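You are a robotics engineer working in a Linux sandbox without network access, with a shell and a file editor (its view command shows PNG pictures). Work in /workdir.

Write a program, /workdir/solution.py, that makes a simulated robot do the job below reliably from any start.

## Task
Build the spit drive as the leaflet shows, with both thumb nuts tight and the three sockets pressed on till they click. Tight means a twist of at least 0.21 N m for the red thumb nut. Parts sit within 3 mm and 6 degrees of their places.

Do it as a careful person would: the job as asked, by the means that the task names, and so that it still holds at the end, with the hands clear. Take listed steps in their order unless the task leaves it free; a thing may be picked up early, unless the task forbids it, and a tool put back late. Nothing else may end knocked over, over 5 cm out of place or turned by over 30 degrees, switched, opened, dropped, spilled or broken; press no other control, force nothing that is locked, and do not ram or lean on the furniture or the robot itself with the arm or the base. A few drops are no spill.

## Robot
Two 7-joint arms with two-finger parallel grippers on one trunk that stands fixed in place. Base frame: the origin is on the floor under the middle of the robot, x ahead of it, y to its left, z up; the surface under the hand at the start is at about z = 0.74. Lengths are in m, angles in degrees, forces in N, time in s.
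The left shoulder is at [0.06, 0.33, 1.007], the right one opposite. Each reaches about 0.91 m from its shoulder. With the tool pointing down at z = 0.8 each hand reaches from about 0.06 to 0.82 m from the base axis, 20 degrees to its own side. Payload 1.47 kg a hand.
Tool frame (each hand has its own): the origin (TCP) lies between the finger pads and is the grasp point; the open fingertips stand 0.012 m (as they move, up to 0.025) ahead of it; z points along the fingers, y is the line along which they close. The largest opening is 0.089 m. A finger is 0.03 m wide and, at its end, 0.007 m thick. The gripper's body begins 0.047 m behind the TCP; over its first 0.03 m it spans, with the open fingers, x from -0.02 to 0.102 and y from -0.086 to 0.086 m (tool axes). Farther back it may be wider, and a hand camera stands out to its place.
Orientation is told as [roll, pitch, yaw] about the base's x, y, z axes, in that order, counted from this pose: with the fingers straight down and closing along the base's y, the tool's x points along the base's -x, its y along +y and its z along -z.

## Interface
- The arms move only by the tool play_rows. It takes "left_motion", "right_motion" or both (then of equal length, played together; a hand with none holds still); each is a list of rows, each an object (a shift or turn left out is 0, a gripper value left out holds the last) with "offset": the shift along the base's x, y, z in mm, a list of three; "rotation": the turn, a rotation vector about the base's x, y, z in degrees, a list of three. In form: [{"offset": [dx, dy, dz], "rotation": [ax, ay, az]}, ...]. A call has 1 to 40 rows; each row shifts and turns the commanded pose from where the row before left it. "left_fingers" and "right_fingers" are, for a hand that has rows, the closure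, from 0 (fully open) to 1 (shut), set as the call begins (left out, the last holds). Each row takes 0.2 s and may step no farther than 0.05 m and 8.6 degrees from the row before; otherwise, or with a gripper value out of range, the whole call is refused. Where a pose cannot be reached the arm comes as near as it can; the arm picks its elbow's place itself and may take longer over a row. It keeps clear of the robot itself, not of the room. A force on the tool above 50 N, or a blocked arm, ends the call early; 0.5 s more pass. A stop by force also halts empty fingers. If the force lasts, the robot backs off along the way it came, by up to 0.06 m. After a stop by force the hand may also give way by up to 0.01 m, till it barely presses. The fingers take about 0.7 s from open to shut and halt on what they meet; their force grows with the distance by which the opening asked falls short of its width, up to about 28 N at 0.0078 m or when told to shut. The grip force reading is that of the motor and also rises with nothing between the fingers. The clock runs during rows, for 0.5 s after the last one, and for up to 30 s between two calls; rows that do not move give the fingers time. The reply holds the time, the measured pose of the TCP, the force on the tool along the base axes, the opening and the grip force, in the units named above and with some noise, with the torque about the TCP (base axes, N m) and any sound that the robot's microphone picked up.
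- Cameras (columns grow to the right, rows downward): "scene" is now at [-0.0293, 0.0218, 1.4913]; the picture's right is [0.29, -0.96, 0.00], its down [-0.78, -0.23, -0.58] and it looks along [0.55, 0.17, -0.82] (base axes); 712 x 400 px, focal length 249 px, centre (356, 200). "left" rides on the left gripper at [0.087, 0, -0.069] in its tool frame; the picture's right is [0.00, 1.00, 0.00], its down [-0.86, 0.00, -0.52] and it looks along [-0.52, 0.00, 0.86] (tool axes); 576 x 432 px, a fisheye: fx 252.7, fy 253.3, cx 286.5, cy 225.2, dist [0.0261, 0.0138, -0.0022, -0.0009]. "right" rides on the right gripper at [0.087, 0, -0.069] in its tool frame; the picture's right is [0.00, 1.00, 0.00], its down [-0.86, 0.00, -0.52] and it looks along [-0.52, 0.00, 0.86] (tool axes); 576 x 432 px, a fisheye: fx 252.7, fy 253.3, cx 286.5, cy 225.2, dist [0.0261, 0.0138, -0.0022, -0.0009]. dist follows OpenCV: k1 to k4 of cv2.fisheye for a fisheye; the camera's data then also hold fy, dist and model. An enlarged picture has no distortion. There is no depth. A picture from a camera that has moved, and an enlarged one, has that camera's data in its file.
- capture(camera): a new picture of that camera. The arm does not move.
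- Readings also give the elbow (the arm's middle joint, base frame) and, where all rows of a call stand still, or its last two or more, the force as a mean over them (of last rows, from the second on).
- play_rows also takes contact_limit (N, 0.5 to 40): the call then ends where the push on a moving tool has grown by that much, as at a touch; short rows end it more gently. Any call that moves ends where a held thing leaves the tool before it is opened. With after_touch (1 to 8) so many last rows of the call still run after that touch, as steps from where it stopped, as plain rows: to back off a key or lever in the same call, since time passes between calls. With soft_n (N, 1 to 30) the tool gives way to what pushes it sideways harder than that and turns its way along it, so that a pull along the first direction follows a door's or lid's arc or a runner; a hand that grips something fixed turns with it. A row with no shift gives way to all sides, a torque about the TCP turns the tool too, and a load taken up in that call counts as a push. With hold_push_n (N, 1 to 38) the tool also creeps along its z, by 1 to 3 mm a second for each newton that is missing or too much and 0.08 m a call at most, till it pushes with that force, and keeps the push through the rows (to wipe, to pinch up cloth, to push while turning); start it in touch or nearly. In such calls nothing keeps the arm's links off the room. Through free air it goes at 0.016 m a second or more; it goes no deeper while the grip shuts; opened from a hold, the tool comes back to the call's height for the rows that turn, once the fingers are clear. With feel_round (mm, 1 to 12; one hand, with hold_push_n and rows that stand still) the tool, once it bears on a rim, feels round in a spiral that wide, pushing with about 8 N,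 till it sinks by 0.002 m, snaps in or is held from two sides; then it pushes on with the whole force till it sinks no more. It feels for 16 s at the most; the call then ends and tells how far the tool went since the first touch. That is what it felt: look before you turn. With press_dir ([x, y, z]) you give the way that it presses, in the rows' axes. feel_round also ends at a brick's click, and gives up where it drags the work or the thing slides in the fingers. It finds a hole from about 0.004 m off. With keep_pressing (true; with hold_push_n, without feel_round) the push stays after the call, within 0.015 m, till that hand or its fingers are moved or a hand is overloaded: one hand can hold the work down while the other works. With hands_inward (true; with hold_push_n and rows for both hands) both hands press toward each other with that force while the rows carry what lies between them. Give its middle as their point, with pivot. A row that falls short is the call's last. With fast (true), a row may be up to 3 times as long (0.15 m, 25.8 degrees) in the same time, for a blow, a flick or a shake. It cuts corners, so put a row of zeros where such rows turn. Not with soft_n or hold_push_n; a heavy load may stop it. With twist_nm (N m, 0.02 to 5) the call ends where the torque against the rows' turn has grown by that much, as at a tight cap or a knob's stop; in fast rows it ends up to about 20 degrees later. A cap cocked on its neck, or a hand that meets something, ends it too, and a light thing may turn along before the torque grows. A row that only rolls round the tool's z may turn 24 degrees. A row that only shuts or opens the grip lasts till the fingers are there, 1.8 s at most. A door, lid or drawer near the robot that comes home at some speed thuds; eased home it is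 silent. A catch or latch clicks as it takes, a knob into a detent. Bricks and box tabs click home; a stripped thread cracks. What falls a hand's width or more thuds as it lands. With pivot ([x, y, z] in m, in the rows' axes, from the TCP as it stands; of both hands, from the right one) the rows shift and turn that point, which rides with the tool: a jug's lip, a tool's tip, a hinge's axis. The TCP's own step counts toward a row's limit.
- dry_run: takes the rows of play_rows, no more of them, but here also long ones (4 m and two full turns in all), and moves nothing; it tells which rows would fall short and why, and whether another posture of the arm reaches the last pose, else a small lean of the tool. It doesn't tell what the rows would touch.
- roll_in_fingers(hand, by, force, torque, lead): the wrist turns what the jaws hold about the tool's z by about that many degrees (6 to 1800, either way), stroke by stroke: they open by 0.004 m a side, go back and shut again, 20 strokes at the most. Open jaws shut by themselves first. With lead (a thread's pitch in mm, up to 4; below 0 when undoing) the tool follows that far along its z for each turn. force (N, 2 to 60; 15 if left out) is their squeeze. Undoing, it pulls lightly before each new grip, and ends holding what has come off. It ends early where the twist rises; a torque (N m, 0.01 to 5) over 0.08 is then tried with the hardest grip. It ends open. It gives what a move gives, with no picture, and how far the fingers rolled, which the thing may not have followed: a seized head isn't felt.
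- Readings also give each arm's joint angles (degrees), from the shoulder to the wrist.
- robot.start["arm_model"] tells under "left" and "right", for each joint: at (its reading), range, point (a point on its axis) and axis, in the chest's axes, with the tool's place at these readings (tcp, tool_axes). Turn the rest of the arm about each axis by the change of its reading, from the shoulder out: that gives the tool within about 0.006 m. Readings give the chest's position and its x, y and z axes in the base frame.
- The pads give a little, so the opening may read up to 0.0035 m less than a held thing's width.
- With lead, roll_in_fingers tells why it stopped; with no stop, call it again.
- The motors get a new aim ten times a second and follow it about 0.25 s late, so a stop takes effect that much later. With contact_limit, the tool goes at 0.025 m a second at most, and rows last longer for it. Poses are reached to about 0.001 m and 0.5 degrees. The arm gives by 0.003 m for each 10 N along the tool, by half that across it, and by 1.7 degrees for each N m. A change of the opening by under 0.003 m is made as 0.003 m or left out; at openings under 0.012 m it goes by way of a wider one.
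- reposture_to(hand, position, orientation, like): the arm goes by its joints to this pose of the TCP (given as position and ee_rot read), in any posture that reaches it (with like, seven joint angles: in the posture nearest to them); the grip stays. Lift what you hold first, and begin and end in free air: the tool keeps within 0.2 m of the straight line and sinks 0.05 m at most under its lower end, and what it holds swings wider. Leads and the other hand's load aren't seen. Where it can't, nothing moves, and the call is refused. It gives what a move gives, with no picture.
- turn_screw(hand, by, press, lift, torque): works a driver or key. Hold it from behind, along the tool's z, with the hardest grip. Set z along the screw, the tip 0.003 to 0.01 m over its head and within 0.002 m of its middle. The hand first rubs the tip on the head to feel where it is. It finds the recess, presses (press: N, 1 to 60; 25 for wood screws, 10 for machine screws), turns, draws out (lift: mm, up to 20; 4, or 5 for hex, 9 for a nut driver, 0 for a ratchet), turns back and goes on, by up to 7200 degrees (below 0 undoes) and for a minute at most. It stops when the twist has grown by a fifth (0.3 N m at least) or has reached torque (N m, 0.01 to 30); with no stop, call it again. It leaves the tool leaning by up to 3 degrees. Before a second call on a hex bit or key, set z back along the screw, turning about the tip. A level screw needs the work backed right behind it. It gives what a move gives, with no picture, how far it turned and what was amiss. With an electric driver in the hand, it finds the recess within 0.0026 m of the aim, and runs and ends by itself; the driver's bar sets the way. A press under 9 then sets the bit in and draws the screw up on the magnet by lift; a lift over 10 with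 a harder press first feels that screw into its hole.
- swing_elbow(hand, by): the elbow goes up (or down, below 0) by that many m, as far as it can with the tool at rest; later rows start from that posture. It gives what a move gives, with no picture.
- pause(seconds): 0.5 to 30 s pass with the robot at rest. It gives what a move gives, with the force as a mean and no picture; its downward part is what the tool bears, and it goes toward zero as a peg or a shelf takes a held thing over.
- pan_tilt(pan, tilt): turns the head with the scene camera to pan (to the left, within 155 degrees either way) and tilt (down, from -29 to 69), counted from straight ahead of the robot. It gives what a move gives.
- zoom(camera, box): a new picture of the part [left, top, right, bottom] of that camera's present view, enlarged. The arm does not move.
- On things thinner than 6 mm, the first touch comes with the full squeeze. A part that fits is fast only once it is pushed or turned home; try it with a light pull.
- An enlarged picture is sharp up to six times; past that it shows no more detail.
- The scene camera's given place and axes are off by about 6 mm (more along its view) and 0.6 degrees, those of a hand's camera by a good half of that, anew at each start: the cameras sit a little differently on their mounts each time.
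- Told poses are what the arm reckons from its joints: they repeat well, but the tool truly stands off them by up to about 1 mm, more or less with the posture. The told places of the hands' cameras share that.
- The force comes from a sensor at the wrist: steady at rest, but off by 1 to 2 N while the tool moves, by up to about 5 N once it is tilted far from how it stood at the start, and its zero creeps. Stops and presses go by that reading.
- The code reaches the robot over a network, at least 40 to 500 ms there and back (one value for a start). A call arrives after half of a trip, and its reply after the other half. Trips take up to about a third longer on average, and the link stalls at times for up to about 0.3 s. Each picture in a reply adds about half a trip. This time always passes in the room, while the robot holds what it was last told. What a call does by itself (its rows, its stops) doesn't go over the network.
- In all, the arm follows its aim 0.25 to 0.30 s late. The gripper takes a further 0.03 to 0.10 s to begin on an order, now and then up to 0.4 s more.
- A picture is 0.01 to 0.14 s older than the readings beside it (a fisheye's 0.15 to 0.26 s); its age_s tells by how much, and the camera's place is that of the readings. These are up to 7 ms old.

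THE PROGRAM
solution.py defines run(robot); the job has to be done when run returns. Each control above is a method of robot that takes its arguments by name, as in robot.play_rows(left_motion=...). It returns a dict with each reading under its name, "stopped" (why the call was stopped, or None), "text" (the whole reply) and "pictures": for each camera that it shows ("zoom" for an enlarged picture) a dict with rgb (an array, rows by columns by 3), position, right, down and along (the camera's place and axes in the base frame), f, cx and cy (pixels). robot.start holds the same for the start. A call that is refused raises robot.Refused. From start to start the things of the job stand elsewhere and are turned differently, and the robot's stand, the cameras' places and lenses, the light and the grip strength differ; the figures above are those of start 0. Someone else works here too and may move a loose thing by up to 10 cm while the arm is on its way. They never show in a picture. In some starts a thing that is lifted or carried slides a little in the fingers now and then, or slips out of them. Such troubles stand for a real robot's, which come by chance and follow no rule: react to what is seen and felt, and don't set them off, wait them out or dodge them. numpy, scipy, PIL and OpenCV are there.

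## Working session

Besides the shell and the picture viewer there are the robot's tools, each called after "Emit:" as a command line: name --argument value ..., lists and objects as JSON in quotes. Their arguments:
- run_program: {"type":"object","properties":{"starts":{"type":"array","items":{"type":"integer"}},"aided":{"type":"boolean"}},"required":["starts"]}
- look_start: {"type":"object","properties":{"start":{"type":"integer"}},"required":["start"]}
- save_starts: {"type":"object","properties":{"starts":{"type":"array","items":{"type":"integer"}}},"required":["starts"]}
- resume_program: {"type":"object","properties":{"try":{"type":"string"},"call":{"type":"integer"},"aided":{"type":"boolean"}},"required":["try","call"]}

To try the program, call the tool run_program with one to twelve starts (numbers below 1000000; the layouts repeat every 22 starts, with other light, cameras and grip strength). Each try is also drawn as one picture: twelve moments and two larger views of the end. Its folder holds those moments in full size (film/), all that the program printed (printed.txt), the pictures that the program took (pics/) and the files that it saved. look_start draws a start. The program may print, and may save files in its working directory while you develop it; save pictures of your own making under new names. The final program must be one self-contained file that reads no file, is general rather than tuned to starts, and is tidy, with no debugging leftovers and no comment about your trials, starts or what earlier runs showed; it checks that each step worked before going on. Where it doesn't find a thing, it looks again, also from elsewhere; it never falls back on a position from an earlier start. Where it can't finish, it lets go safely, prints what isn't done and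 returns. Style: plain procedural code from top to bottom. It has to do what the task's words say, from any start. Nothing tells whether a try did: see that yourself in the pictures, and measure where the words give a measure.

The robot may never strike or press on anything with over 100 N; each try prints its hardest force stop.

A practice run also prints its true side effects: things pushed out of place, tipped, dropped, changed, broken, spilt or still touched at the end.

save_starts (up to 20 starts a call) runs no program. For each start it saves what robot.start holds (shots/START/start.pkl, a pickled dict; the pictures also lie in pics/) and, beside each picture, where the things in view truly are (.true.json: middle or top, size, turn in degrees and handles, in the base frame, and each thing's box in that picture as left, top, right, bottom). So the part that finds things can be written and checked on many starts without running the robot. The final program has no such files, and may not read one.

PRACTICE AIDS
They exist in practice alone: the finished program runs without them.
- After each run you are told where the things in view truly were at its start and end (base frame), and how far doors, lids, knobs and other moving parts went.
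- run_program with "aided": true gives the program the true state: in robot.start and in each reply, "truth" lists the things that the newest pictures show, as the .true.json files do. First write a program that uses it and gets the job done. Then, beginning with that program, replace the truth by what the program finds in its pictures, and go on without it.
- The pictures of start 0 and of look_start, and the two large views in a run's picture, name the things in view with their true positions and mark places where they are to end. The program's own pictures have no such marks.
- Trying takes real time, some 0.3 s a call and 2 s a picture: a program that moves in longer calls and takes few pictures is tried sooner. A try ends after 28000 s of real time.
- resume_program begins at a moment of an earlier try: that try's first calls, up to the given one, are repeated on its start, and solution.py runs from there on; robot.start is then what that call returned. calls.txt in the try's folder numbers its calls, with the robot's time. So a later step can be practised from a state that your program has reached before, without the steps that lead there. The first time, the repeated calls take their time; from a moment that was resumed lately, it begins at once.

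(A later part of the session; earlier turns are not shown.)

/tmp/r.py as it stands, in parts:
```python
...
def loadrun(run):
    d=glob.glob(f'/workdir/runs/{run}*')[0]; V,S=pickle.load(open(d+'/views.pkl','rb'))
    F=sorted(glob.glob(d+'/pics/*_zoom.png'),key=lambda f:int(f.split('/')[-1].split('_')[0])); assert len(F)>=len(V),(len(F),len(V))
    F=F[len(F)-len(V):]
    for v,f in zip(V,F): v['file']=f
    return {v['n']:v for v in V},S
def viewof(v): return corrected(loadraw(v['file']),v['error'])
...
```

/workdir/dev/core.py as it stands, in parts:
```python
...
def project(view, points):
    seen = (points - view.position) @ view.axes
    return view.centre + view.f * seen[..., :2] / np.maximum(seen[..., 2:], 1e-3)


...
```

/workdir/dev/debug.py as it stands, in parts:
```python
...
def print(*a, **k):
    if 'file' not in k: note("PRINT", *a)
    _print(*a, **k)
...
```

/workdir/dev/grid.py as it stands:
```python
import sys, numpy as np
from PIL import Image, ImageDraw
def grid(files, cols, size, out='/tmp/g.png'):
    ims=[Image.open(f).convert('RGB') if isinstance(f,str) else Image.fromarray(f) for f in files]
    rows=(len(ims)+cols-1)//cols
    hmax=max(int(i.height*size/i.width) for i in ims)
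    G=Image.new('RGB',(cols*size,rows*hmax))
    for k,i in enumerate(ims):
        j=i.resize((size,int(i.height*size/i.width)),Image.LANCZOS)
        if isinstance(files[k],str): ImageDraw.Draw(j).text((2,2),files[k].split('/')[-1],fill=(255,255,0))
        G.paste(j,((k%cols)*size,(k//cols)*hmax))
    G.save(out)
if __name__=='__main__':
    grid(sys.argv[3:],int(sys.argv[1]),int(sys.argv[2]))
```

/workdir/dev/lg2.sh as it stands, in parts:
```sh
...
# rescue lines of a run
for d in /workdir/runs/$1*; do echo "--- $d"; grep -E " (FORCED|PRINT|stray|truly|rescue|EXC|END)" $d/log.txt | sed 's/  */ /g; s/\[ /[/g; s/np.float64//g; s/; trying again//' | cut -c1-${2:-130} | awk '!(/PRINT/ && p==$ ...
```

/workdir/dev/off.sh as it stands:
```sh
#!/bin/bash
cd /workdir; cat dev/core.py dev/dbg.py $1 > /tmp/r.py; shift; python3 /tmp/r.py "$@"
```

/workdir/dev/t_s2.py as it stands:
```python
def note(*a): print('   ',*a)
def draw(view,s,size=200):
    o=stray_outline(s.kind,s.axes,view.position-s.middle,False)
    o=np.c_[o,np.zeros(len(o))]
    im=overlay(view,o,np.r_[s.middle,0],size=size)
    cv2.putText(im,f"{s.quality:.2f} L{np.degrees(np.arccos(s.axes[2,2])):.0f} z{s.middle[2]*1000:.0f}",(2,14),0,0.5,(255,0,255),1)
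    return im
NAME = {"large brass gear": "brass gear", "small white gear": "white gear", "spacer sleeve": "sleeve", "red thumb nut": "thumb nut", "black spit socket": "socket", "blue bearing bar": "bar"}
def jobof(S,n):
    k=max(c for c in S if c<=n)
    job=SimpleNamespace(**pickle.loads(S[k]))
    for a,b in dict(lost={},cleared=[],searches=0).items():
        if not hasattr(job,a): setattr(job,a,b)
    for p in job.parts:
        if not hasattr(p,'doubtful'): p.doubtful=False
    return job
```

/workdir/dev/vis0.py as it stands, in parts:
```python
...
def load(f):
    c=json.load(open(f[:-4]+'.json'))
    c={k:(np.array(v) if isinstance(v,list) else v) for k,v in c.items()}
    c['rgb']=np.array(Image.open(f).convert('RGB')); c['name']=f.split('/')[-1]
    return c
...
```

Emit:
run_program --starts '[168,169,170,171,172,173,174,175,176,177]' --aided true

```text
start 168: the program ran to its end; ended at 3750 s after 1283 calls; force stops 0; side effects: sd socket1 on the floor; picture: runs/061_start168/film.png
truly, at the start (base frame, m): large brass gear middle [0.726, 0.081, 0.763], turned 3.0 degrees; large brass gear middle [0.7, 0.327, 0.763], turned -96.0 degrees; large brass gear middle [0.579, 0.28, 0.763], turned 104.0 degrees; small white gear middle [0.452, -0.377, 0.752], turned -58.0 degrees; spacer sleeve middle [0.644, 0.417, 0.753], turned 8.0 degrees; small white gear middle [0.836, -0.338, 0.752], turned 11.0 degrees; spacer sleeve middle [0.464, 0.247, 0.753], turned -66.0 degrees; blue bearing bar middle [0.467, 0.007, 0.758], turned -91.0 degrees; red thumb nut middle [0.738, -0.457, 0.749], turned -98.0 degrees; red thumb nut middle [0.709, -0.065, 0.749], turned 84.0 degrees; black spit socket middle [0.541, -0.179, 0.756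], turned 14.0 degrees; black spit socket middle [0.405, -0.186, 0.756], turned -175.0 degrees; black spit socket middle [0.627, -0.46, 0.756], turned 160.0 degrees; bar rest middle [0.467, 0.007, 0.747], turned -91.0 degrees
truly, at the end (base frame, m): large brass gear middle [0.625, -0.103, 0.813], turned -2.0 degrees; large brass gear middle [0.625, 0.123, 0.813], turned -109.0 degrees; large brass gear middle [0.625, 0.01, 0.813], turned 91.0 degrees; small white gear middle [0.625, -0.047, 0.802], turned -43.0 degrees; spacer sleeve middle [0.625, 0.188, 0.803], turned -132.0 degrees; small white gear middle [0.625, 0.067, 0.802], turned 17.0 degrees; spacer sleeve middle [0.625, -0.168, 0.803], turned -107.0 degrees; blue bearing bar middle [0.626, 0.011, 0.82], turned -90.0 degrees; red thumb nut middle [0.625, -0.168, 0.833], turned -65.0 degrees; red thumb nut middle [0.625, 0.188, 0.833], turned 143.0 degrees; black spit socket middle [0.625, 0.123, 0.841], turned 0.0 degrees; black spit socket middle [0.15, -0.302, 0.013], turned 103.0 degrees; black spit socket middle [0.625, 0.01, 0.841], turned 179.0 degrees
the white gear slipped out of the fingers; trying again
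the sleeve slipped out of the fingers; trying again
Standing a stray sleeve where a hand can take it.
the thumb nut slipped out of the fingers; trying again
the thumb nut slipped out of the fingers; trying again
the socket slipped out of the fingers; trying again
it found no way there; nothing moved; trying again
no loose socket is to be seen; trying again
no loose socket is to be seen; trying again
no loose socket is to be seen; trying again
Giving up: no loose socket is to be seen.
Not done: socket

start 169: the program ran to its end; ended at 1317 s after 520 calls; force stops 1, the hardest at 50 N; side effects: none; picture: runs/061_start169/film.png
truly, at the start (base frame, m): large brass gear middle [0.685, 0.341, 0.763], turned -144.0 degrees; large brass gear middle [0.703, 0.516, 0.763], turned 26.0 degrees; large brass gear middle [0.555, 0.363, 0.763], turned 93.0 degrees; small white gear middle [0.358, -0.221, 0.752], turned 110.0 degrees; spacer sleeve middle [0.556, 0.445, 0.753], turned -171.0 degrees; small white gear middle [0.558, -0.241, 0.752], turned -100.0 degrees; spacer sleeve middle [0.436, 0.432, 0.753], turned 126.0 degrees; blue bearing bar middle [0.456, 0.125, 0.758], turned -91.0 degrees; red thumb nut middle [0.37, -0.058, 0.749], turned 115.0 degrees; red thumb nut middle [0.664, -0.171, 0.749], turned 27.0 degrees; black spit socket middle [0.721, -0.372, 0.756], turned -151.0 degrees; black spit socket middle [0.48, -0.394, 0.756], turned 15.0 degrees; black spit socket middle [0.378, -0.369, 0.756], turned -87.0 degrees; bar rest middle [0.456, 0.125, 0.747], turned -91.0 degrees
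truly, at the end (base frame, m): large brass gear middle [0.575, -0.053, 0.813], turned 178.0 degrees; large brass gear middle [0.575, 0.173, 0.813], turned -3.0 degrees; large brass gear middle [0.575, 0.06, 0.813], turned 71.0 degrees; small white gear middle [0.575, 0.116, 0.802], turned 47.0 degrees; spacer sleeve middle [0.575, 0.238, 0.803], turned -167.0 degrees; small white gear middle [0.575, 0.003, 0.802], turned -101.0 degrees; spacer sleeve middle [0.575, -0.118, 0.803], turned 156.0 degrees; blue bearing bar middle [0.575, 0.06, 0.82], turned -90.0 degrees; red thumb nut middle [0.575, 0.238, 0.833], turned 159.0 degrees; red thumb nut middle [0.575, -0.118, 0.833], turned 35.0 degrees; black spit socket middle [0.575, 0.06, 0.841], turned 0.0 degrees; black spit socket middle [0.575, -0.053, 0.841], turned 90.0 degrees; black spit socket middle [0.575, 0.173, 0.841], turned -89.0 degrees
the white gear slipped out of the fingers; trying again
Standing a stray white gear where a hand can take it.
the sleeve slipped out of the fingers; trying again
the socket slipped out of the fingers; trying again
The spit drive is built.

start 170: the program ran to its end; ended at 1519 s after 591 calls; force stops 1, the hardest at 50 N; side effects: none; picture: runs/061_start170/film.png
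truly, at the start (base frame, m): large brass gear middle [0.654, 0.224, 0.763], turned 6.0 degrees; large brass gear middle [0.661, 0.332, 0.763], turned -4.0 degrees; large brass gear middle [0.591, 0.467, 0.763], turned -163.0 degrees; small white gear middle [0.596, -0.31, 0.752], turned 109.0 degrees; spacer sleeve middle [0.401, 0.319, 0.753], turned -138.0 degrees; small white gear middle [0.729, -0.266, 0.752], turned 83.0 degrees; spacer sleeve middle [0.528, 0.386, 0.753], turned -111.0 degrees; blue bearing bar middle [0.49, 0.088, 0.758], turned -94.0 degrees; red thumb nut middle [0.363, -0.123, 0.749], turned 25.0 degrees; red thumb nut middle [0.594, -0.392, 0.749], turned 43.0 degrees; black spit socket middle [0.684, -0.021, 0.756], turned -141.0 degrees; black spit socket middle [0.666, -0.092, 0.756], turned 80.0 degrees; black spit socket middle [0.532, -0.177, 0.756], turned -167.0 degrees; bar rest middle [0.49, 0.088, 0.747], turned -94.0 degrees
truly, at the end (base frame, m): large brass gear middle [0.575, -0.003, 0.813], turned -90.0 degrees; large brass gear middle [0.575, 0.11, 0.813], turned -17.0 degrees; large brass gear middle [0.575, 0.223, 0.813], turned 180.0 degrees; small white gear middle [0.575, 0.053, 0.802], turned 135.0 degrees; spacer sleeve middle [0.575, -0.068, 0.803], turned -110.0 degrees; small white gear middle [0.575, 0.166, 0.802], turned 105.0 degrees; spacer sleeve middle [0.575, 0.288, 0.803], turned -119.0 degrees; blue bearing bar middle [0.575, 0.11, 0.82], turned -90.0 degrees; red thumb nut middle [0.575, 0.288, 0.833], turned 9.0 degrees; red thumb nut middle [0.575, -0.068, 0.833], turned 76.0 degrees; black spit socket middle [0.575, 0.223, 0.841], turned -90.0 degrees; black spit socket middle [0.575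, 0.11, 0.841], turned 89.0 degrees; black spit socket middle [0.575, -0.003, 0.841], turned 179.0 degrees
the white gear slipped out of the fingers; trying again
the sleeve slipped out of the fingers; trying again
the thumb nut slipped out of the fingers; trying again
the thumb nut slipped out of the fingers; trying again
the socket slipped out of the fingers; trying again
The spit drive is built.

start 171: the program ran to its end; ended at 3867 s after 940 calls; force stops 0; side effects: none; picture: runs/061_start171/film.png
truly, at the start (base frame, m): large brass gear middle [0.722, 0.433, 0.763], turned -119.0 degrees; large brass gear middle [0.591, 0.555, 0.763], turned 32.0 degrees; large brass gear middle [0.776, 0.041, 0.763], turned -96.0 degrees; small white gear middle [0.652, -0.236, 0.752], turned -158.0 degrees; spacer sleeve middle [0.589, 0.347, 0.753], turned 67.0 degrees; small white gear middle [0.784, -0.104, 0.752], turned -143.0 degrees; spacer sleeve middle [0.728, 0.519, 0.753], turned -145.0 degrees; blue bearing bar middle [0.491, 0.132, 0.758], turned -89.0 degrees; red thumb nut middle [0.531, -0.17, 0.749], turned 28.0 degrees; red thumb nut middle [0.734, -0.258, 0.749], turned 82.0 degrees; black spit socket middle [0.597, 0.04, 0.756], turned 87.0 degrees; black spit socket middle [0.454, -0.121, 0.756], turned 103.0 degrees; black spit socket middle [0.632, -0.346, 0.756], turned -50.0 degrees; bar rest middle [0.491, 0.132, 0.747], turned -89.0 degrees
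truly, at the end (base frame, m): large brass gear middle [0.675, 0.11, 0.813], turned -145.0 degrees; large brass gear middle [0.675, 0.223, 0.813], turned 18.0 degrees; large brass gear middle [0.675, -0.003, 0.813], turned -92.0 degrees; small white gear middle [0.675, 0.166, 0.802], turned -163.0 degrees; spacer sleeve middle [0.589, 0.347, 0.753], turned 67.0 degrees; spacer sleeve middle [0.728, 0.519, 0.753], turned -145.0 degrees; blue bearing bar middle [0.491, 0.132, 0.758], turned -89.0 degrees; red thumb nut middle [0.531, -0.17, 0.749], turned 28.0 degrees; red thumb nut middle [0.734, -0.258, 0.749], turned 82.0 degrees; black spit socket middle [0.597, 0.04, 0.756], turned 87.0 degrees; black spit socket middle [0.454, -0.121, 0.756], turned 103.0 degrees; black spit socket middle [0.632, -0.346, 0.756], turned -50.0 degrees
the white gear slipped out of the fingers; trying again
no loose white gear is to be seen; trying again
no loose white gear is to be seen; trying again
no loose white gear is to be seen; trying again
Giving up: no loose white gear is to be seen.
Not done: white gear, sleeve, bar, thumb nut, socket

start 172: the program ran to its end; ended at 1786 s after 730 calls; force stops 1, the hardest at 50 N; side effects: none; picture: runs/061_start172/film.png
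truly, at the start (base frame, m): large brass gear middle [0.769, 0.424, 0.763], turned 96.0 degrees; large brass gear middle [0.87, 0.518, 0.763], turned 97.0 degrees; large brass gear middle [0.577, 0.427, 0.763], turned -79.0 degrees; small white gear middle [0.536, -0.368, 0.752], turned -147.0 degrees; spacer sleeve middle [0.456, 0.339, 0.753], turned -70.0 degrees; small white gear middle [0.587, -0.166, 0.752], turned 159.0 degrees; spacer sleeve middle [0.6, 0.134, 0.753], turned -28.0 degrees; blue bearing bar middle [0.522, 0.165, 0.758], turned -89.0 degrees; red thumb nut middle [0.666, -0.243, 0.749], turned 82.0 degrees; black spit socket middle [0.466, -0.178, 0.756], turned 143.0 degrees; black spit socket middle [0.737, -0.118, 0.756], turned -136.0 degrees; black spit socket middle [0.571, -0.3, 0.756], turned 160.0 degrees; bar rest middle [0.522, 0.165, 0.747], turned -89.0 degrees
truly, at the end (base frame, m): large brass gear middle [0.675, 0.047, 0.813], turned 73.0 degrees; large brass gear middle [0.675, 0.273, 0.813], turned 91.0 degrees; large brass gear middle [0.675, 0.16, 0.813], turned -104.0 degrees; small white gear middle [0.675, 0.103, 0.802], turned -49.0 degrees; spacer sleeve middle [0.675, -0.018, 0.803], turned -108.0 degrees; small white gear middle [0.675, 0.217, 0.802], turned 130.0 degrees; spacer sleeve middle [0.675, 0.339, 0.803], turned -102.0 degrees; blue bearing bar middle [0.675, 0.159, 0.82], turned -90.0 degrees; red thumb nut middle [0.675, 0.338, 0.833], turned 170.0 degrees; red thumb nut middle [0.675, -0.018, 0.833], turned 101.0 degrees; black spit socket middle [0.675, 0.273, 0.841], turned -180.0 degrees; black spit socket middle [0.675, 0.16, 0.841], turned -90.0 degrees; black spit socket middle [0.675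, 0.047, 0.841], turned 180.0 degrees
the fingers did not get the white gear; trying again
the white gear is not where it was; trying again
the white gear slipped out of the fingers; trying again
Standing a stray white gear where a hand can take it.
there is no free way for the hand; trying again
Standing a stray white gear where a hand can take it.
the sleeve slipped out of the fingers; trying again
no sleeve is where one seemed to be; trying again
the thumb nut slipped out of the fingers; trying again
Standing a stray thumb nut where a hand can take it.
the thumb nut slipped out of the fingers; trying again
the socket slipped out of the fingers; trying again
Standing a stray socket where a hand can take it.
The spit drive is built.

start 173: the program ran to its end; ended at 1758 s after 696 calls; force stops 0; side effects: none; picture: runs/061_start173/film.png
truly, at the start (base frame, m): large brass gear middle [0.569, 0.288, 0.763], turned -112.0 degrees; large brass gear middle [0.359, 0.577, 0.763], turned -27.0 degrees; large brass gear middle [0.363, 0.427, 0.763], turned 2.0 degrees; small white gear middle [0.554, 0.077, 0.752], turned 1.0 degrees; spacer sleeve middle [0.531, 0.483, 0.753], turned -18.0 degrees; small white gear middle [0.398, -0.082, 0.752], turned 144.0 degrees; spacer sleeve middle [0.398, 0.141, 0.753], turned 29.0 degrees; blue bearing bar middle [0.308, 0.177, 0.758], turned -92.0 degrees; red thumb nut middle [0.608, -0.069, 0.749], turned -43.0 degrees; red thumb nut middle [0.427, -0.357, 0.749], turned 139.0 degrees; black spit socket middle [0.283, -0.092, 0.756], turned -69.0 degrees; black spit socket middle [0.653, -0.144, 0.756], turned 73.0 degrees; black spit socket middle [0.303, -0.324, 0.756], turned -173.0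 degrees; bar rest middle [0.308, 0.177, 0.747], turned -92.0 degrees
truly, at the end (base frame, m): large brass gear middle [0.475, 0.047, 0.813], turned -124.0 degrees; large brass gear middle [0.475, 0.273, 0.813], turned -17.0 degrees; large brass gear middle [0.475, 0.16, 0.813], turned -33.0 degrees; small white gear middle [0.475, 0.216, 0.802], turned -78.0 degrees; spacer sleeve middle [0.476, 0.338, 0.803], turned 23.0 degrees; small white gear middle [0.475, 0.103, 0.802], turned 162.0 degrees; spacer sleeve middle [0.475, -0.018, 0.803], turned 101.0 degrees; blue bearing bar middle [0.476, 0.16, 0.82], turned -90.0 degrees; red thumb nut middle [0.475, 0.338, 0.833], turned -7.0 degrees; red thumb nut middle [0.475, -0.018, 0.833], turned -171.0 degrees; black spit socket middle [0.475, 0.273, 0.841], turned 180.0 degrees; black spit socket middle [0.475, 0.16, 0.841], turned 90.0 degrees; black spit socket middle [0.476, 0.047, 0.841], turned -89.0 degrees
the brass gear slipped out of the fingers; trying again
the white gear slipped out of the fingers; trying again
Standing a stray white gear where a hand can take it.
the fingers did not get the white gear; trying again
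the white gear is not where it was; trying again
the sleeve slipped out of the fingers; trying again
the socket slipped out of the fingers; trying again
the socket slipped out of the fingers; trying again
Standing a stray socket where a hand can take it.
The spit drive is built.

start 174: the program ran to its end; ended at 2155 s after 877 calls; force stops 0; side effects: none; picture: runs/061_start174/film.png
truly, at the start (base frame, m): large brass gear middle [0.345, 0.407, 0.763], turned -167.0 degrees; large brass gear middle [0.574, 0.441, 0.763], turned 38.0 degrees; large brass gear middle [0.625, 0.263, 0.763], turned 112.0 degrees; small white gear middle [0.609, -0.285, 0.752], turned -39.0 degrees; spacer sleeve middle [0.261, 0.301, 0.753], turned 47.0 degrees; small white gear middle [0.379, -0.335, 0.752], turned 40.0 degrees; spacer sleeve middle [0.341, 0.228, 0.753], turned -161.0 degrees; blue bearing bar middle [0.357, -0.005, 0.758], turned -92.0 degrees; red thumb nut middle [0.571, -0.071, 0.749], turned -129.0 degrees; red thumb nut middle [0.549, -0.135, 0.749], turned -147.0 degrees; black spit socket middle [0.269, -0.182, 0.756], turned 46.0 degrees; black spit socket middle [0.481, -0.311, 0.756], turned 73.0 degrees; black spit socket middle [0.658, -0.438, 0.756], turned -25.0 degrees; bar rest middle [0.357, -0.005, 0.747], turned -92.0 degrees; leaflet middle [0.779, -0.018, 0.873], turned -90.0 degrees
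truly, at the end (base frame, m): large brass gear middle [0.475, -0.04, 0.813], turned 147.0 degrees; large brass gear middle [0.475, 0.073, 0.813], turned 0.0 degrees; large brass gear middle [0.475, -0.153, 0.813], turned 94.0 degrees; small white gear middle [0.475, 0.017, 0.802], turned -17.0 degrees; spacer sleeve middle [0.475, -0.218, 0.803], turned -116.0 degrees; small white gear middle [0.475, -0.097, 0.802], turned 71.0 degrees; spacer sleeve middle [0.475, 0.138, 0.803], turned -176.0 degrees; blue bearing bar middle [0.476, -0.04, 0.82], turned -90.0 degrees; red thumb nut middle [0.475, 0.138, 0.833], turned 135.0 degrees; red thumb nut middle [0.475, -0.218, 0.833], turned -166.0 degrees; black spit socket middle [0.475, -0.04, 0.841], turned 180.0 degrees; black spit socket middle [0.475, 0.073, 0.841], turned 89.0 degrees; black spit socket middle [0.475, -0.153, 0.841], turned 0.0 degrees
the brass gear slipped out of the fingers; trying again
the fingers did not get the white gear; trying again
the white gear is not where it was; trying again
the white gear slipped out of the fingers; trying again
the sleeve slipped out of the fingers; trying again
Standing a stray sleeve where a hand can take it.
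the left hand was stopped on its way: the arm does not reach there; trying again
no sleeve is where one seemed to be; trying again
Standing a stray sleeve where a hand can take it.
the sleeve slipped out of the fingers; trying again
Standing a stray sleeve where a hand can take it.
the thumb nut slipped out of the fingers; trying again
Standing a stray thumb nut where a hand can take it.
Standing a stray thumb nut where a hand can take it.
the thumb nut slipped out of the fingers; trying again
the socket slipped out of the fingers; trying again
Standing a stray socket where a hand can take it.
The spit drive is built.

start 175: the program ran to its end; ended at 1807 s after 736 calls; force stops 1, the hardest at 50 N; side effects: none; picture: runs/061_start175/film.png
truly, at the start (base frame, m): large brass gear middle [0.643, 0.264, 0.763], turned 59.0 degrees; large brass gear middle [0.47, 0.302, 0.763], turned -49.0 degrees; large brass gear middle [0.425, 0.434, 0.763], turned 175.0 degrees; small white gear middle [0.394, -0.176, 0.752], turned 116.0 degrees; spacer sleeve middle [0.561, 0.126, 0.753], turned 134.0 degrees; small white gear middle [0.519, -0.314, 0.752], turned 11.0 degrees; spacer sleeve middle [0.645, 0.414, 0.753], turned 73.0 degrees; blue bearing bar middle [0.312, 0.027, 0.758], turned -89.0 degrees; red thumb nut middle [0.601, -0.388, 0.749], turned 147.0 degrees; red thumb nut middle [0.449, -0.335, 0.749], turned 171.0 degrees; black spit socket middle [0.38, 0.006, 0.756], turned -174.0 degrees; black spit socket middle [0.542, -0.183, 0.756], turned -114.0 degrees; black spit socket middle [0.487, -0.414, 0.756], turned -175.0 degrees; bar rest middle [0.312, 0.027, 0.747], turned -89.0 degrees; leaflet middle [0.734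, -0.031, 0.873], turned -94.0 degrees
truly, at the end (base frame, m): large brass gear middle [0.475, -0.04, 0.813], turned 51.0 degrees; large brass gear middle [0.475, -0.153, 0.813], turned -92.0 degrees; large brass gear middle [0.475, 0.073, 0.813], turned 144.0 degrees; small white gear middle [0.475, 0.016, 0.802], turned 77.0 degrees; spacer sleeve middle [0.475, -0.219, 0.803], turned -179.0 degrees; small white gear middle [0.475, -0.097, 0.802], turned 18.0 degrees; spacer sleeve middle [0.475, 0.138, 0.803], turned -23.0 degrees; blue bearing bar middle [0.474, -0.04, 0.82], turned -90.0 degrees; red thumb nut middle [0.475, -0.218, 0.833], turned 27.0 degrees; red thumb nut middle [0.475, 0.138, 0.833], turned -141.0 degrees; black spit socket middle [0.475, -0.04, 0.841], turned -1.0 degrees; black spit socket middle [0.475, 0.073, 0.841], turned -1.0 degrees; black spit socket middle [0.475, -0.153, 0.841], turned -180.0 degrees
the fingers did not get the brass gear; trying again
the brass gear is not where it was; trying again
the white gear slipped out of the fingers; trying again
Standing a stray white gear where a hand can take it.
the white gear slipped out of the fingers; trying again
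Standing a stray white gear where a hand can take it.
Standing a stray white gear where a hand can take it.
the thumb nut slipped out of the fingers; trying again
Standing a stray thumb nut where a hand can take it.
Standing a stray thumb nut where a hand can take it.
the thumb nut slipped out of the fingers; trying again
the socket slipped out of the fingers; trying again
Standing a stray socket where a hand can take it.
The spit drive is built.

start 176: the program ran to its end; ended at 4846 s after 1126 calls; force stops 0; side effects: none; picture: runs/061_start176/film.png
truly, at the start (base frame, m): large brass gear middle [0.676, 0.308, 0.763], turned 22.0 degrees; large brass gear middle [0.586, 0.49, 0.763], turned -28.0 degrees; large brass gear middle [0.463, 0.516, 0.763], turned 135.0 degrees; small white gear middle [0.761, -0.156, 0.752], turned 71.0 degrees; spacer sleeve middle [0.453, 0.608, 0.753], turned 97.0 degrees; small white gear middle [0.493, -0.242, 0.752], turned -52.0 degrees; spacer sleeve middle [0.339, 0.32, 0.753], turned -162.0 degrees; blue bearing bar middle [0.434, 0.24, 0.758], turned -93.0 degrees; red thumb nut middle [0.395, -0.215, 0.749], turned 168.0 degrees; red thumb nut middle [0.51, -0.046, 0.749], turned -60.0 degrees; black spit socket middle [0.348, -0.157, 0.756], turned -149.0 degrees; black spit socket middle [0.437, -0.097, 0.756], turned 139.0 degrees; black spit socket middle [0.711, -0.289, 0.756], turned 67.0 degrees; bar rest middle [0.434, 0.24, 0.747], turned -93.0 degrees
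truly, at the end (base frame, m): large brass gear middle [0.575, 0.047, 0.813], turned 17.0 degrees; large brass gear middle [0.575, 0.16, 0.813], turned -55.0 degrees; large brass gear middle [0.575, 0.273, 0.813], turned 108.0 degrees; small white gear middle [0.514, 0.151, 0.755], turned 124.0 degrees; spacer sleeve middle [0.453, 0.608, 0.753], turned 97.0 degrees; small white gear middle [0.575, 0.217, 0.802], turned -104.0 degrees; spacer sleeve middle [0.339, 0.32, 0.753], turned -162.0 degrees; blue bearing bar middle [0.434, 0.24, 0.758], turned -93.0 degrees; red thumb nut middle [0.395, -0.215, 0.749], turned 168.0 degrees; red thumb nut middle [0.51, -0.046, 0.749], turned -60.0 degrees; black spit socket middle [0.348, -0.157, 0.756], turned -149.0 degrees; black spit socket middle [0.437, -0.097, 0.756], turned 139.0 degrees; black spit socket middle [0.711, -0.289, 0.756], turned 67.0 degrees
the white gear slipped out of the fingers; trying again
the fingers did not get the white gear; trying again
the white gear is not where it was; trying again
no white gear is where one seemed to be; trying again
no loose white gear is to be seen; trying again
Giving up: no loose white gear is to be seen.
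Not done: white gear, sleeve, bar, thumb nut, socket

start 177: the program ran to its end; ended at 1835 s after 739 calls; force stops 0; side effects: none; picture: runs/061_start177/film.png
truly, at the start (base frame, m): large brass gear middle [0.679, 0.399, 0.763], turned 138.0 degrees; large brass gear middle [0.386, 0.447, 0.763], turned 22.0 degrees; large brass gear middle [0.419, 0.264, 0.763], turned -146.0 degrees; small white gear middle [0.381, -0.272, 0.752], turned -88.0 degrees; spacer sleeve middle [0.25, 0.33, 0.753], turned -174.0 degrees; small white gear middle [0.472, -0.347, 0.752], turned -38.0 degrees; spacer sleeve middle [0.365, 0.166, 0.753], turned 57.0 degrees; blue bearing bar middle [0.29, -0.094, 0.758], turned -89.0 degrees; red thumb nut middle [0.321, -0.438, 0.749], turned -130.0 degrees; red thumb nut middle [0.601, -0.272, 0.749], turned -14.0 degrees; black spit socket middle [0.415, -0.132, 0.756], turned 170.0 degrees; black spit socket middle [0.536, -0.254, 0.756], turned 138.0 degrees; black spit socket middle [0.59, -0.412, 0.756], turned 166.0 degrees; bar rest middle [0.29, -0.094, 0.747], turned -89.0 degrees
truly, at the end (base frame, m): large brass gear middle [0.475, -0.04, 0.813], turned 87.0 degrees; large brass gear middle [0.475, 0.073, 0.813], turned -19.0 degrees; large brass gear middle [0.475, -0.153, 0.813], turned 176.0 degrees; small white gear middle [0.475, 0.016, 0.802], turned -11.0 degrees; spacer sleeve middle [0.475, 0.137, 0.803], turned -119.0 degrees; small white gear middle [0.475, -0.097, 0.802], turned -10.0 degrees; spacer sleeve middle [0.475, -0.218, 0.803], turned -52.0 degrees; blue bearing bar middle [0.475, -0.041, 0.82], turned -90.0 degrees; red thumb nut middle [0.475, -0.218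, 0.833], turned -91.0 degrees; red thumb nut middle [0.475, 0.138, 0.833], turned -116.0 degrees; black spit socket middle [0.475, -0.04, 0.841], turned 179.0 degrees; black spit socket middle [0.475, 0.073, 0.841], turned -90.0 degrees; black spit socket middle [0.475, -0.153, 0.841], turned -179.0 degrees
the white gear slipped out of the fingers; trying again
the sleeve slipped out of the fingers; trying again
Standing a stray sleeve where a hand can take it.
the thumb nut slipped out of the fingers; trying again
Standing a stray thumb nut where a hand can take it.
the thumb nut slipped out of the fingers; trying again
Standing a stray thumb nut where a hand can take it.
Standing a stray thumb nut where a hand can take it.
no hand can take the socket to its place; trying again
Standing a stray socket where a hand can take it.
Standing a stray socket where a hand can take it.
the socket slipped out of the fingers; trying again
The spit drive is built.
```

```bash
cd /workdir; cp dev/final_v2.py solution.py
```

```text
(no output)
```

```bash
cd /workdir; for s in 176 171; do echo "=== $s"; grep -E " (FORCED|PRINT|stray|truly|rescue|EXC|END|hunch|measure white)" runs/061_start$s/log.txt | sed 's/  */ /g; s/\[ /[/g' | cut -c1-170 | head -34; done; echo === 168; grep -E " (FORCED|PRINT|REFUSED)" runs/061_start168/log.txt | sed 's/  */ /g' | cut -c1-150 | tail -8
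```

```text
=== 176
#114 235s measure white gear [-0.375 -0.375 0. ] 0.80
#119 253s FORCED SLIP white gear [0.449 0.11 0.815 42.2 17.8 ]
#121 257s PRINT the white gear slipped out of the fingers; trying again
#145 312s hunch white gear 0.65[459. 232. 780.] 0.59[524. 74. 813.] 0.58[414. 344. 783.] 0.56[527. 157. 761.]
#147 333s hunch white gear 0.82[592. 171. 842.] 0.77[467. 246. 776.] 0.75[597. 78. 822.] 0.75[472. 348. 776.]
#153 368s stray white gear 3 [577.347 191.055 819.7 ] [0.073 -0.966 -0.247] 0.24
#153 368s truly []
#157 382s hunch white gear 0.82[637. 236. 764.] 0.77[640. 203. 764.] 0.74[622. 303. 814.] 0.69[515. 378. 764.]
#163 409s stray white gear 3 [640.847 205.055 758. ] [-1. 0. 0.] 0.16
#163 409s truly []
#167 424s hunch white gear 0.74[322. 441. 764.] 0.73[322. 493. 764.] 0.71[590. 396. 761.] 0.71[240. 401. 761.]
#173 454s stray white gear 3 [304.347 409.555 762.5 ] [-0.928 0.372 -0.006] 0.18
#173 454s truly []
#175 462s hunch white gear 0.80[322. 121. 764.] 0.77[777. 316. 793.] 0.74[482. 378. 773.] 0.72[255. 236. 761.]
#181 501s stray white gear 3 [317.847 153.555 762.5 ] [-0.997 0.06 -0.041] 0.14
#181 501s truly []
#183 511s hunch white gear 0.77[707. -259. 764.] 0.76[767. 103. 800.] 0.74[762. 211. 777.] 0.73[630. 286. 808.]
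#191 556s stray white gear 3 [693.847 -282.945 789.452] [0.84 0.439 -0.317] 0.15
#191 556s truly []
#193 565s hunch white gear 0.81[762. -26. 803.] 0.81[747. -21. 774.] 0.80[745. 22. 770.] 0.80[477. 94. 771.]
#200 599s stray white gear 3 [743.075 -53.553 762.5 ] [0.98 -0.018 0.197] 0.24
#200 599s truly []
#202 606s hunch white gear 0.82[757. -93. 801.] 0.78[747. -93. 792.] 0.77[430. -461. 764.] 0.73[522. -63. 776.]
#209 645s stray white gear 3 [741.075 -59.053 764.5 ] [0.956 -0.26 0.132] 0.27
#209 645s truly []
#213 659s hunch white gear 0.78[767. 131. 802.] 0.78[325. -72. 764.] 0.75[335. -142. 793.] 0.74[760. 38. 799.]
#222 708s stray white gear 3 [761.347 103.055 787.31 ] [0.88 -0.377 0.289] 0.25
#222 708s truly []
#226 723s hunch white gear 0.78[642. 126. 788.] 0.76[642. 81. 788.] 0.74[470. 121. 761.] 0.72[470. 353. 776.]
#234 764s stray white gear 3 [638.347 112.055 763. ] [-0.994 0.096 0.045] 0.25
#234 764s truly []
#238 779s hunch white gear 0.77[582. 381. 771.] 0.70[377. 431. 761.] 0.63[637. 368. 764.] 0.62[925. 336. 764.]
#244 806s stray white gear 3 [564.847 374.055 769.5 ] [-0.117 0.976 0.181] 0.24
#244 806s truly []
=== 171
#103 184s measure white gear [-0.825 -2.625 0. ] 0.80
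#109 194s FORCED SLIP white gear [0.714 0.07 0.889 38.4 23.9 ]
#111 198s PRINT the white gear slipped out of the fingers; trying again
#137 252s hunch white gear 0.65[537. 289. 771.] 0.61[724. 21. 761.] 0.59[714. 121. 814.] 0.55[724. 69. 791.]
#139 269s hunch white gear 0.76[560. -18. 764.] 0.72[730. -36. 779.] 0.71[703. 129. 823.] 0.68[740. 47. 764.]
#147 310s stray white gear 3 [537.749 -29.813 764.019] [-0.95 -0.016 -0.311] 0.15
#147 310s truly []
#151 322s hunch white gear 0.84[743. 187. 764.] 0.79[743. 182. 764.] 0.75[743. 132. 764.] 0.74[885. 282. 807.]
#157 347s stray white gear 3 [737.249 177.187 758.5 ] [-0.999 0.046 -0.02 ] 0.19
#157 347s truly []
#159 357s hunch white gear 0.79[515. 179. 780.] 0.76[340. 432. 761.] 0.76[343. 434. 761.] 0.73[400. 437. 764.]
#165 384s stray white gear 3 [523.249 198.687 763.587] [0.926 0.253 0.279] 0.11
#165 384s truly []
#167 393s hunch white gear 0.76[425. -3. 764.] 0.76[425. 159. 764.] 0.75[455. -88. 764.] 0.70[878. -3. 790.]
#175 437s stray white gear 3 [411.249 -18.813 761.006] [-0.942 -0.007 -0.335] 0.20
#175 437s truly []
#179 455s hunch white gear 0.79[525. 14. 776.] 0.72[640. -313. 775.] 0.71[875. 174. 793.] 0.69[458. -203. 784.]
#187 497s stray white gear 3 [515.749 14.687 778.01 ] [-0.96 0.053 -0.275] 0.25
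#187 497s truly []
#191 514s hunch white gear 0.78[741. -16. 764.] 0.78[741. -18. 764.] 0.74[731. -71. 811.] 0.72[881. -33. 782.]
#197 541s stray white gear 3 [727.57 2.343 807.952] [-0.978 0.064 -0.199] 0.16
#197 541s truly [([0.725, 0.018, 0.752], 0)]
#201 556s hunch white gear 0.71[944. -528. 764.] 0.69[426. -398. 764.] 0.68[409. -186. 764.] 0.63[759. -511. 764.]
#208 589s stray white gear 3 [948.07 -525.657 768.5 ] [0.015 0.991 -0.136] 0.19
#208 589s truly []
#210 596s hunch white gear 0.75[624. -318. 764.] 0.72[624. -316. 764.] 0.64[879. 62. 795.] 0.64[474. -118. 789.]
#216 632s stray white gear 3 [616.07 -339.157 788.019] [0.853 0.384 -0.353] 0.12
#216 632s truly []
#220 644s hunch white gear 0.78[738. 234. 792.] 0.75[725. 224. 809.] 0.74[515. 247. 776.] 0.72[880. 37. 792.]
#226 677s stray white gear 3 [737.249 213.187 762. ] [-0.999 -0.021 -0.039] 0.20
#226 677s truly []
#230 694s hunch white gear 0.75[678. 324. 771.] 0.70[413. 374. 761.] 0.67[633. 319. 764.] 0.65[703. 334. 764.]
#236 720s stray white gear 3 [664.749 320.187 770.353] [0.025 0.995 -0.098] 0.21
#236 720s truly []
=== 168
#508 1301s PRINT the socket slipped out of the fingers; trying again
#795 2172s REFUSED reposture_to it found no way there; nothing moved
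#795 2172s PRINT it found no way there; nothing moved; trying again
#935 2626s PRINT no loose socket is to be seen; trying again
#1078 3084s PRINT no loose socket is to be seen; trying again
#1180 3429s PRINT no loose socket is to be seen; trying again
#1279 3743s PRINT Giving up: no loose socket is to be seen.
#1282 3750s PRINT Not done: socket
```

```bash
cd /workdir; python3 - <<'E'
import pickle
for s in (171,176):
    V,S=pickle.load(open(f'runs/061_start{s}/views.pkl','rb'))
    last=None
    for v in V:
        T=[(tuple(t['centre']),t['tilt']) for t in v['truth'] or [] if 'white' in t['name'] and abs(t['centre'][2]-0.802)>0.002]
        if T!=last and v['n']>100: print(s,v['n'],T); last=T
E
```

```text
171 103 [((0.652, -0.236, 0.752), 0), ((0.784, -0.104, 0.752), 0)]
171 116 [((0.652, -0.236, 0.752), 0), ((0.725, 0.018, 0.752), 0)]
171 350 [((0.674, 0.164, 0.834), 0), ((0.725, 0.018, 0.752), 0)]
171 356 [((0.725, 0.018, 0.752), 0)]
176 101 [((0.761, -0.156, 0.752), 0), ((0.493, -0.242, 0.752), 0)]
176 126 [((0.514, 0.151, 0.755), 135), ((0.493, -0.242, 0.752), 0)]
176 341 [((0.514, 0.151, 0.755), 135), ((0.562, -0.248, 0.752), 0)]
176 773 [((0.514, 0.151, 0.755), 135), ((0.575, 0.217, 0.834), 0)]
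176 782 [((0.514, 0.151, 0.755), 135)]
```

```bash
cd /workdir; python3 - <<'E'
import pickle,sys,json,glob,os
sys.path.insert(0,'dev')
from grid import grid
for s,lo,hi in ((176,136,146),(171,128,138)):
    V,S=pickle.load(open(f'runs/061_start{s}/views.pkl','rb'))
    print(s,[(v['n'],v['camera'],v['pose'].round(2).tolist()) for v in V if lo<=v['n']<=hi])
    print([os.path.basename(f) for f in sorted(glob.glob(f'runs/061_start{s}/pics/1[2-4]?_zoom.png'))])
E
cat dev/show.py; cat dev/dbg.py; cat dev/t_ex.py
```

```text
176 [(139, 'left', [0.42, 0.28, 1.0, 122.35, -9.9]), (143, 'left', [0.38, 0.15, 1.0, -158.97, -9.9]), (145, 'left', [0.48, 0.23, 1.01, 57.2, 0.0])]
['126_zoom.png', '136_zoom.png', '141_zoom.png']
171 [(129, 'left', [0.66, 0.15, 1.05, -16.1, -0.2]), (131, 'left', [0.65, 0.23, 1.04, 120.2, -9.9]), (133, 'left', [0.61, 0.1, 1.04, -152.68, -10.1]), (137, 'left', [0.67, 0.19, 1.05, 57.3, 0.1])]
['122_zoom.png', '127_zoom.png', '142_zoom.png', '147_zoom.png', '148_zoom.png']
V,S=loadrun(sys.argv[1])
grid([V[int(n)]['file'] for n in sys.argv[2:]],min(4,len(sys.argv)-2),400)
import sys, json, pickle, glob, time
sys.path.insert(0,'/workdir/dev')
from grid import grid
from PIL import Image
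np.set_printoptions(precision=2,suppress=True,linewidth=170)
def loadraw(f):
    c=json.load(open(f[:-4]+'.json'))
    c={k:(np.array(v) if isinstance(v,list) else v) for k,v in c.items()}
    c['rgb']=np.array(Image.open(f).convert('RGB')); return c
def overlay(view,outline,pose,crop=True,size=400,img=None):
    o=placed(outline,pose[3]); mid=UP*outline[:,2].mean()
    P=(o[:,:3]-mid)@Rotation.from_euler('y',pose[4] if len(pose)>4 else 0,degrees=True).as_matrix().T+mid+pose[:3]
    uv=project(view,P)
    if not crop:
        im=view.rgb.copy() if img is None else img
        for u in uv: cv2.circle(im,tuple(np.round(u).astype(int).tolist()),1,(0,255,255),-1)
        return im
    c=(uv.min(0)+uv.max(0))/2; h=(uv.max(0)-uv.min(0)).max()*0.6; k=size/2/h
    im=cv2.warpAffine(view.rgb,np.float32([[k,0,size/2-k*c[0]],[0,k,size/2-k*c[1]]]),(size,size),flags=cv2.INTER_CUBIC)
    for u in (uv-c)*k+size/2: cv2.circle(im,tuple(np.round(u*8).astype(int).tolist()),10,(0,255,255),-1,cv2.LINE_AA,3)
    return im
def loadrun(run):
    d=glob.glob(f'/workdir/runs/{run}*')[0]; V,S=pickle.load(open(d+'/views.pkl','rb'))
    F=sorted(glob.glob(d+'/pics/*_zoom.png'),key=lambda f:int(f.split('/')[-1].split('_')[0])); assert len(F)>=len(V),(len(F),len(V))
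    F=F[len(F)-len(V):]
    for v,f in zip(V,F): v['file']=f
    return {v['n']:v for v in V},S
def viewof(v): return corrected(loadraw(v['file']),v['error'])
# re-run all the examinations of some runs offline and compare with the truth
exec(open('/workdir/dev/t_s2.py').read())
import re
for run in sys.argv[1:]:
    V,S=loadrun(run); d=glob.glob(f'/workdir/runs/{run}*')[0]
    for l in open(d+'/log.txt'):
        m=re.match(r'#(\d+) \S+ stray (\D+) (\d) \[(.*?)\]',l)
        if not m: continue
        n,kind,k=int(m[1]),m[2],int(m[3]); pt=np.array(m[4].split(),float)*MM
        ns=[x for x in V if x<=n][-k:]; job=jobof(S,ns[0]); job.held=None
        T=[t for t in V[ns[-1]]['truth'] or [] if NAME.get(t['name'])==kind and distance(t['centre'],pt)<0.05]
        later=[c for c in S if c>=n]
        if later: job=jobof(S,min(later))
        job.parts=[p for p in job.parts if p.kind!=kind or distance(p.foot,pt)>0.05 and (p.post is not None or any(distance(p.foot,t['centre'])<0.01 for t in V[ns[-1]]['truth'] or []))]
        hunt=new_hunt(job,kind,[viewof(V[x]) for x in ns])
        st=sorted([fit_stray(hunt,g) for g in guess_strays(hunt,pt,0.03)[:10]],key=lambda s:-s.quality)
        tilt=lambda s: round(np.degrees(np.arccos(np.clip(s.axes[2,2],-1,1))))
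        other=[s for s in st if s.axes[:,2]@st[0].axes[:,2]<0.5][:1]
        print(run,n,kind,*[f'q{s.quality:.2f} tilt {tilt(s)}' for s in st[:1]+other],'| true',[t['tilt'] for t in T],[round(np.linalg.norm(st[0].middle+(KINDS[kind].height/2-KINDS[kind].waist)*st[0].axes[:,2]-t['centre'])/MM,1) for t in T if st])
```

```bash
cd /workdir; cat dev/t_s2.py; cat > dev/t_w.py <<'E'
exec(open('/workdir/dev/t_s2.py').read())
from PIL import ImageDraw
ims=[]
for run,ns,pt in (("061_start176",(139,143,145),(0.514,0.151,0.755)),("061_start171",(129,131,133,137),(0.725,0.018,0.752))):
    V,S=loadrun(run)
    for n in ns:
        v=viewof(V[n]); u=project(v,np.array(pt)); im=Image.fromarray(v.rgb); ImageDraw.Draw(im).ellipse([u[0]-55,u[1]-55,u[0]+55,u[1]+55],outline=(255,0,255)); ims.append(np.array(im))
grid(ims,4,350)
E
dev/off.sh dev/t_w.py
```

```text
def note(*a): print('   ',*a)
def draw(view,s,size=200):
    o=stray_outline(s.kind,s.axes,view.position-s.middle,False)
    o=np.c_[o,np.zeros(len(o))]
    im=overlay(view,o,np.r_[s.middle,0],size=size)
    cv2.putText(im,f"{s.quality:.2f} L{np.degrees(np.arccos(s.axes[2,2])):.0f} z{s.middle[2]*1000:.0f}",(2,14),0,0.5,(255,0,255),1)
    return im
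NAME = {"large brass gear": "brass gear", "small white gear": "white gear", "spacer sleeve": "sleeve", "red thumb nut": "thumb nut", "black spit socket": "socket", "blue bearing bar": "bar"}
def jobof(S,n):
    k=max(c for c in S if c<=n)
    job=SimpleNamespace(**pickle.loads(S[k]))
    for a,b in dict(lost={},cleared=[],searches=0).items():
        if not hasattr(job,a): setattr(job,a,b)
    for p in job.parts:
        if not hasattr(p,'doubtful'): p.doubtful=False
    return job
```

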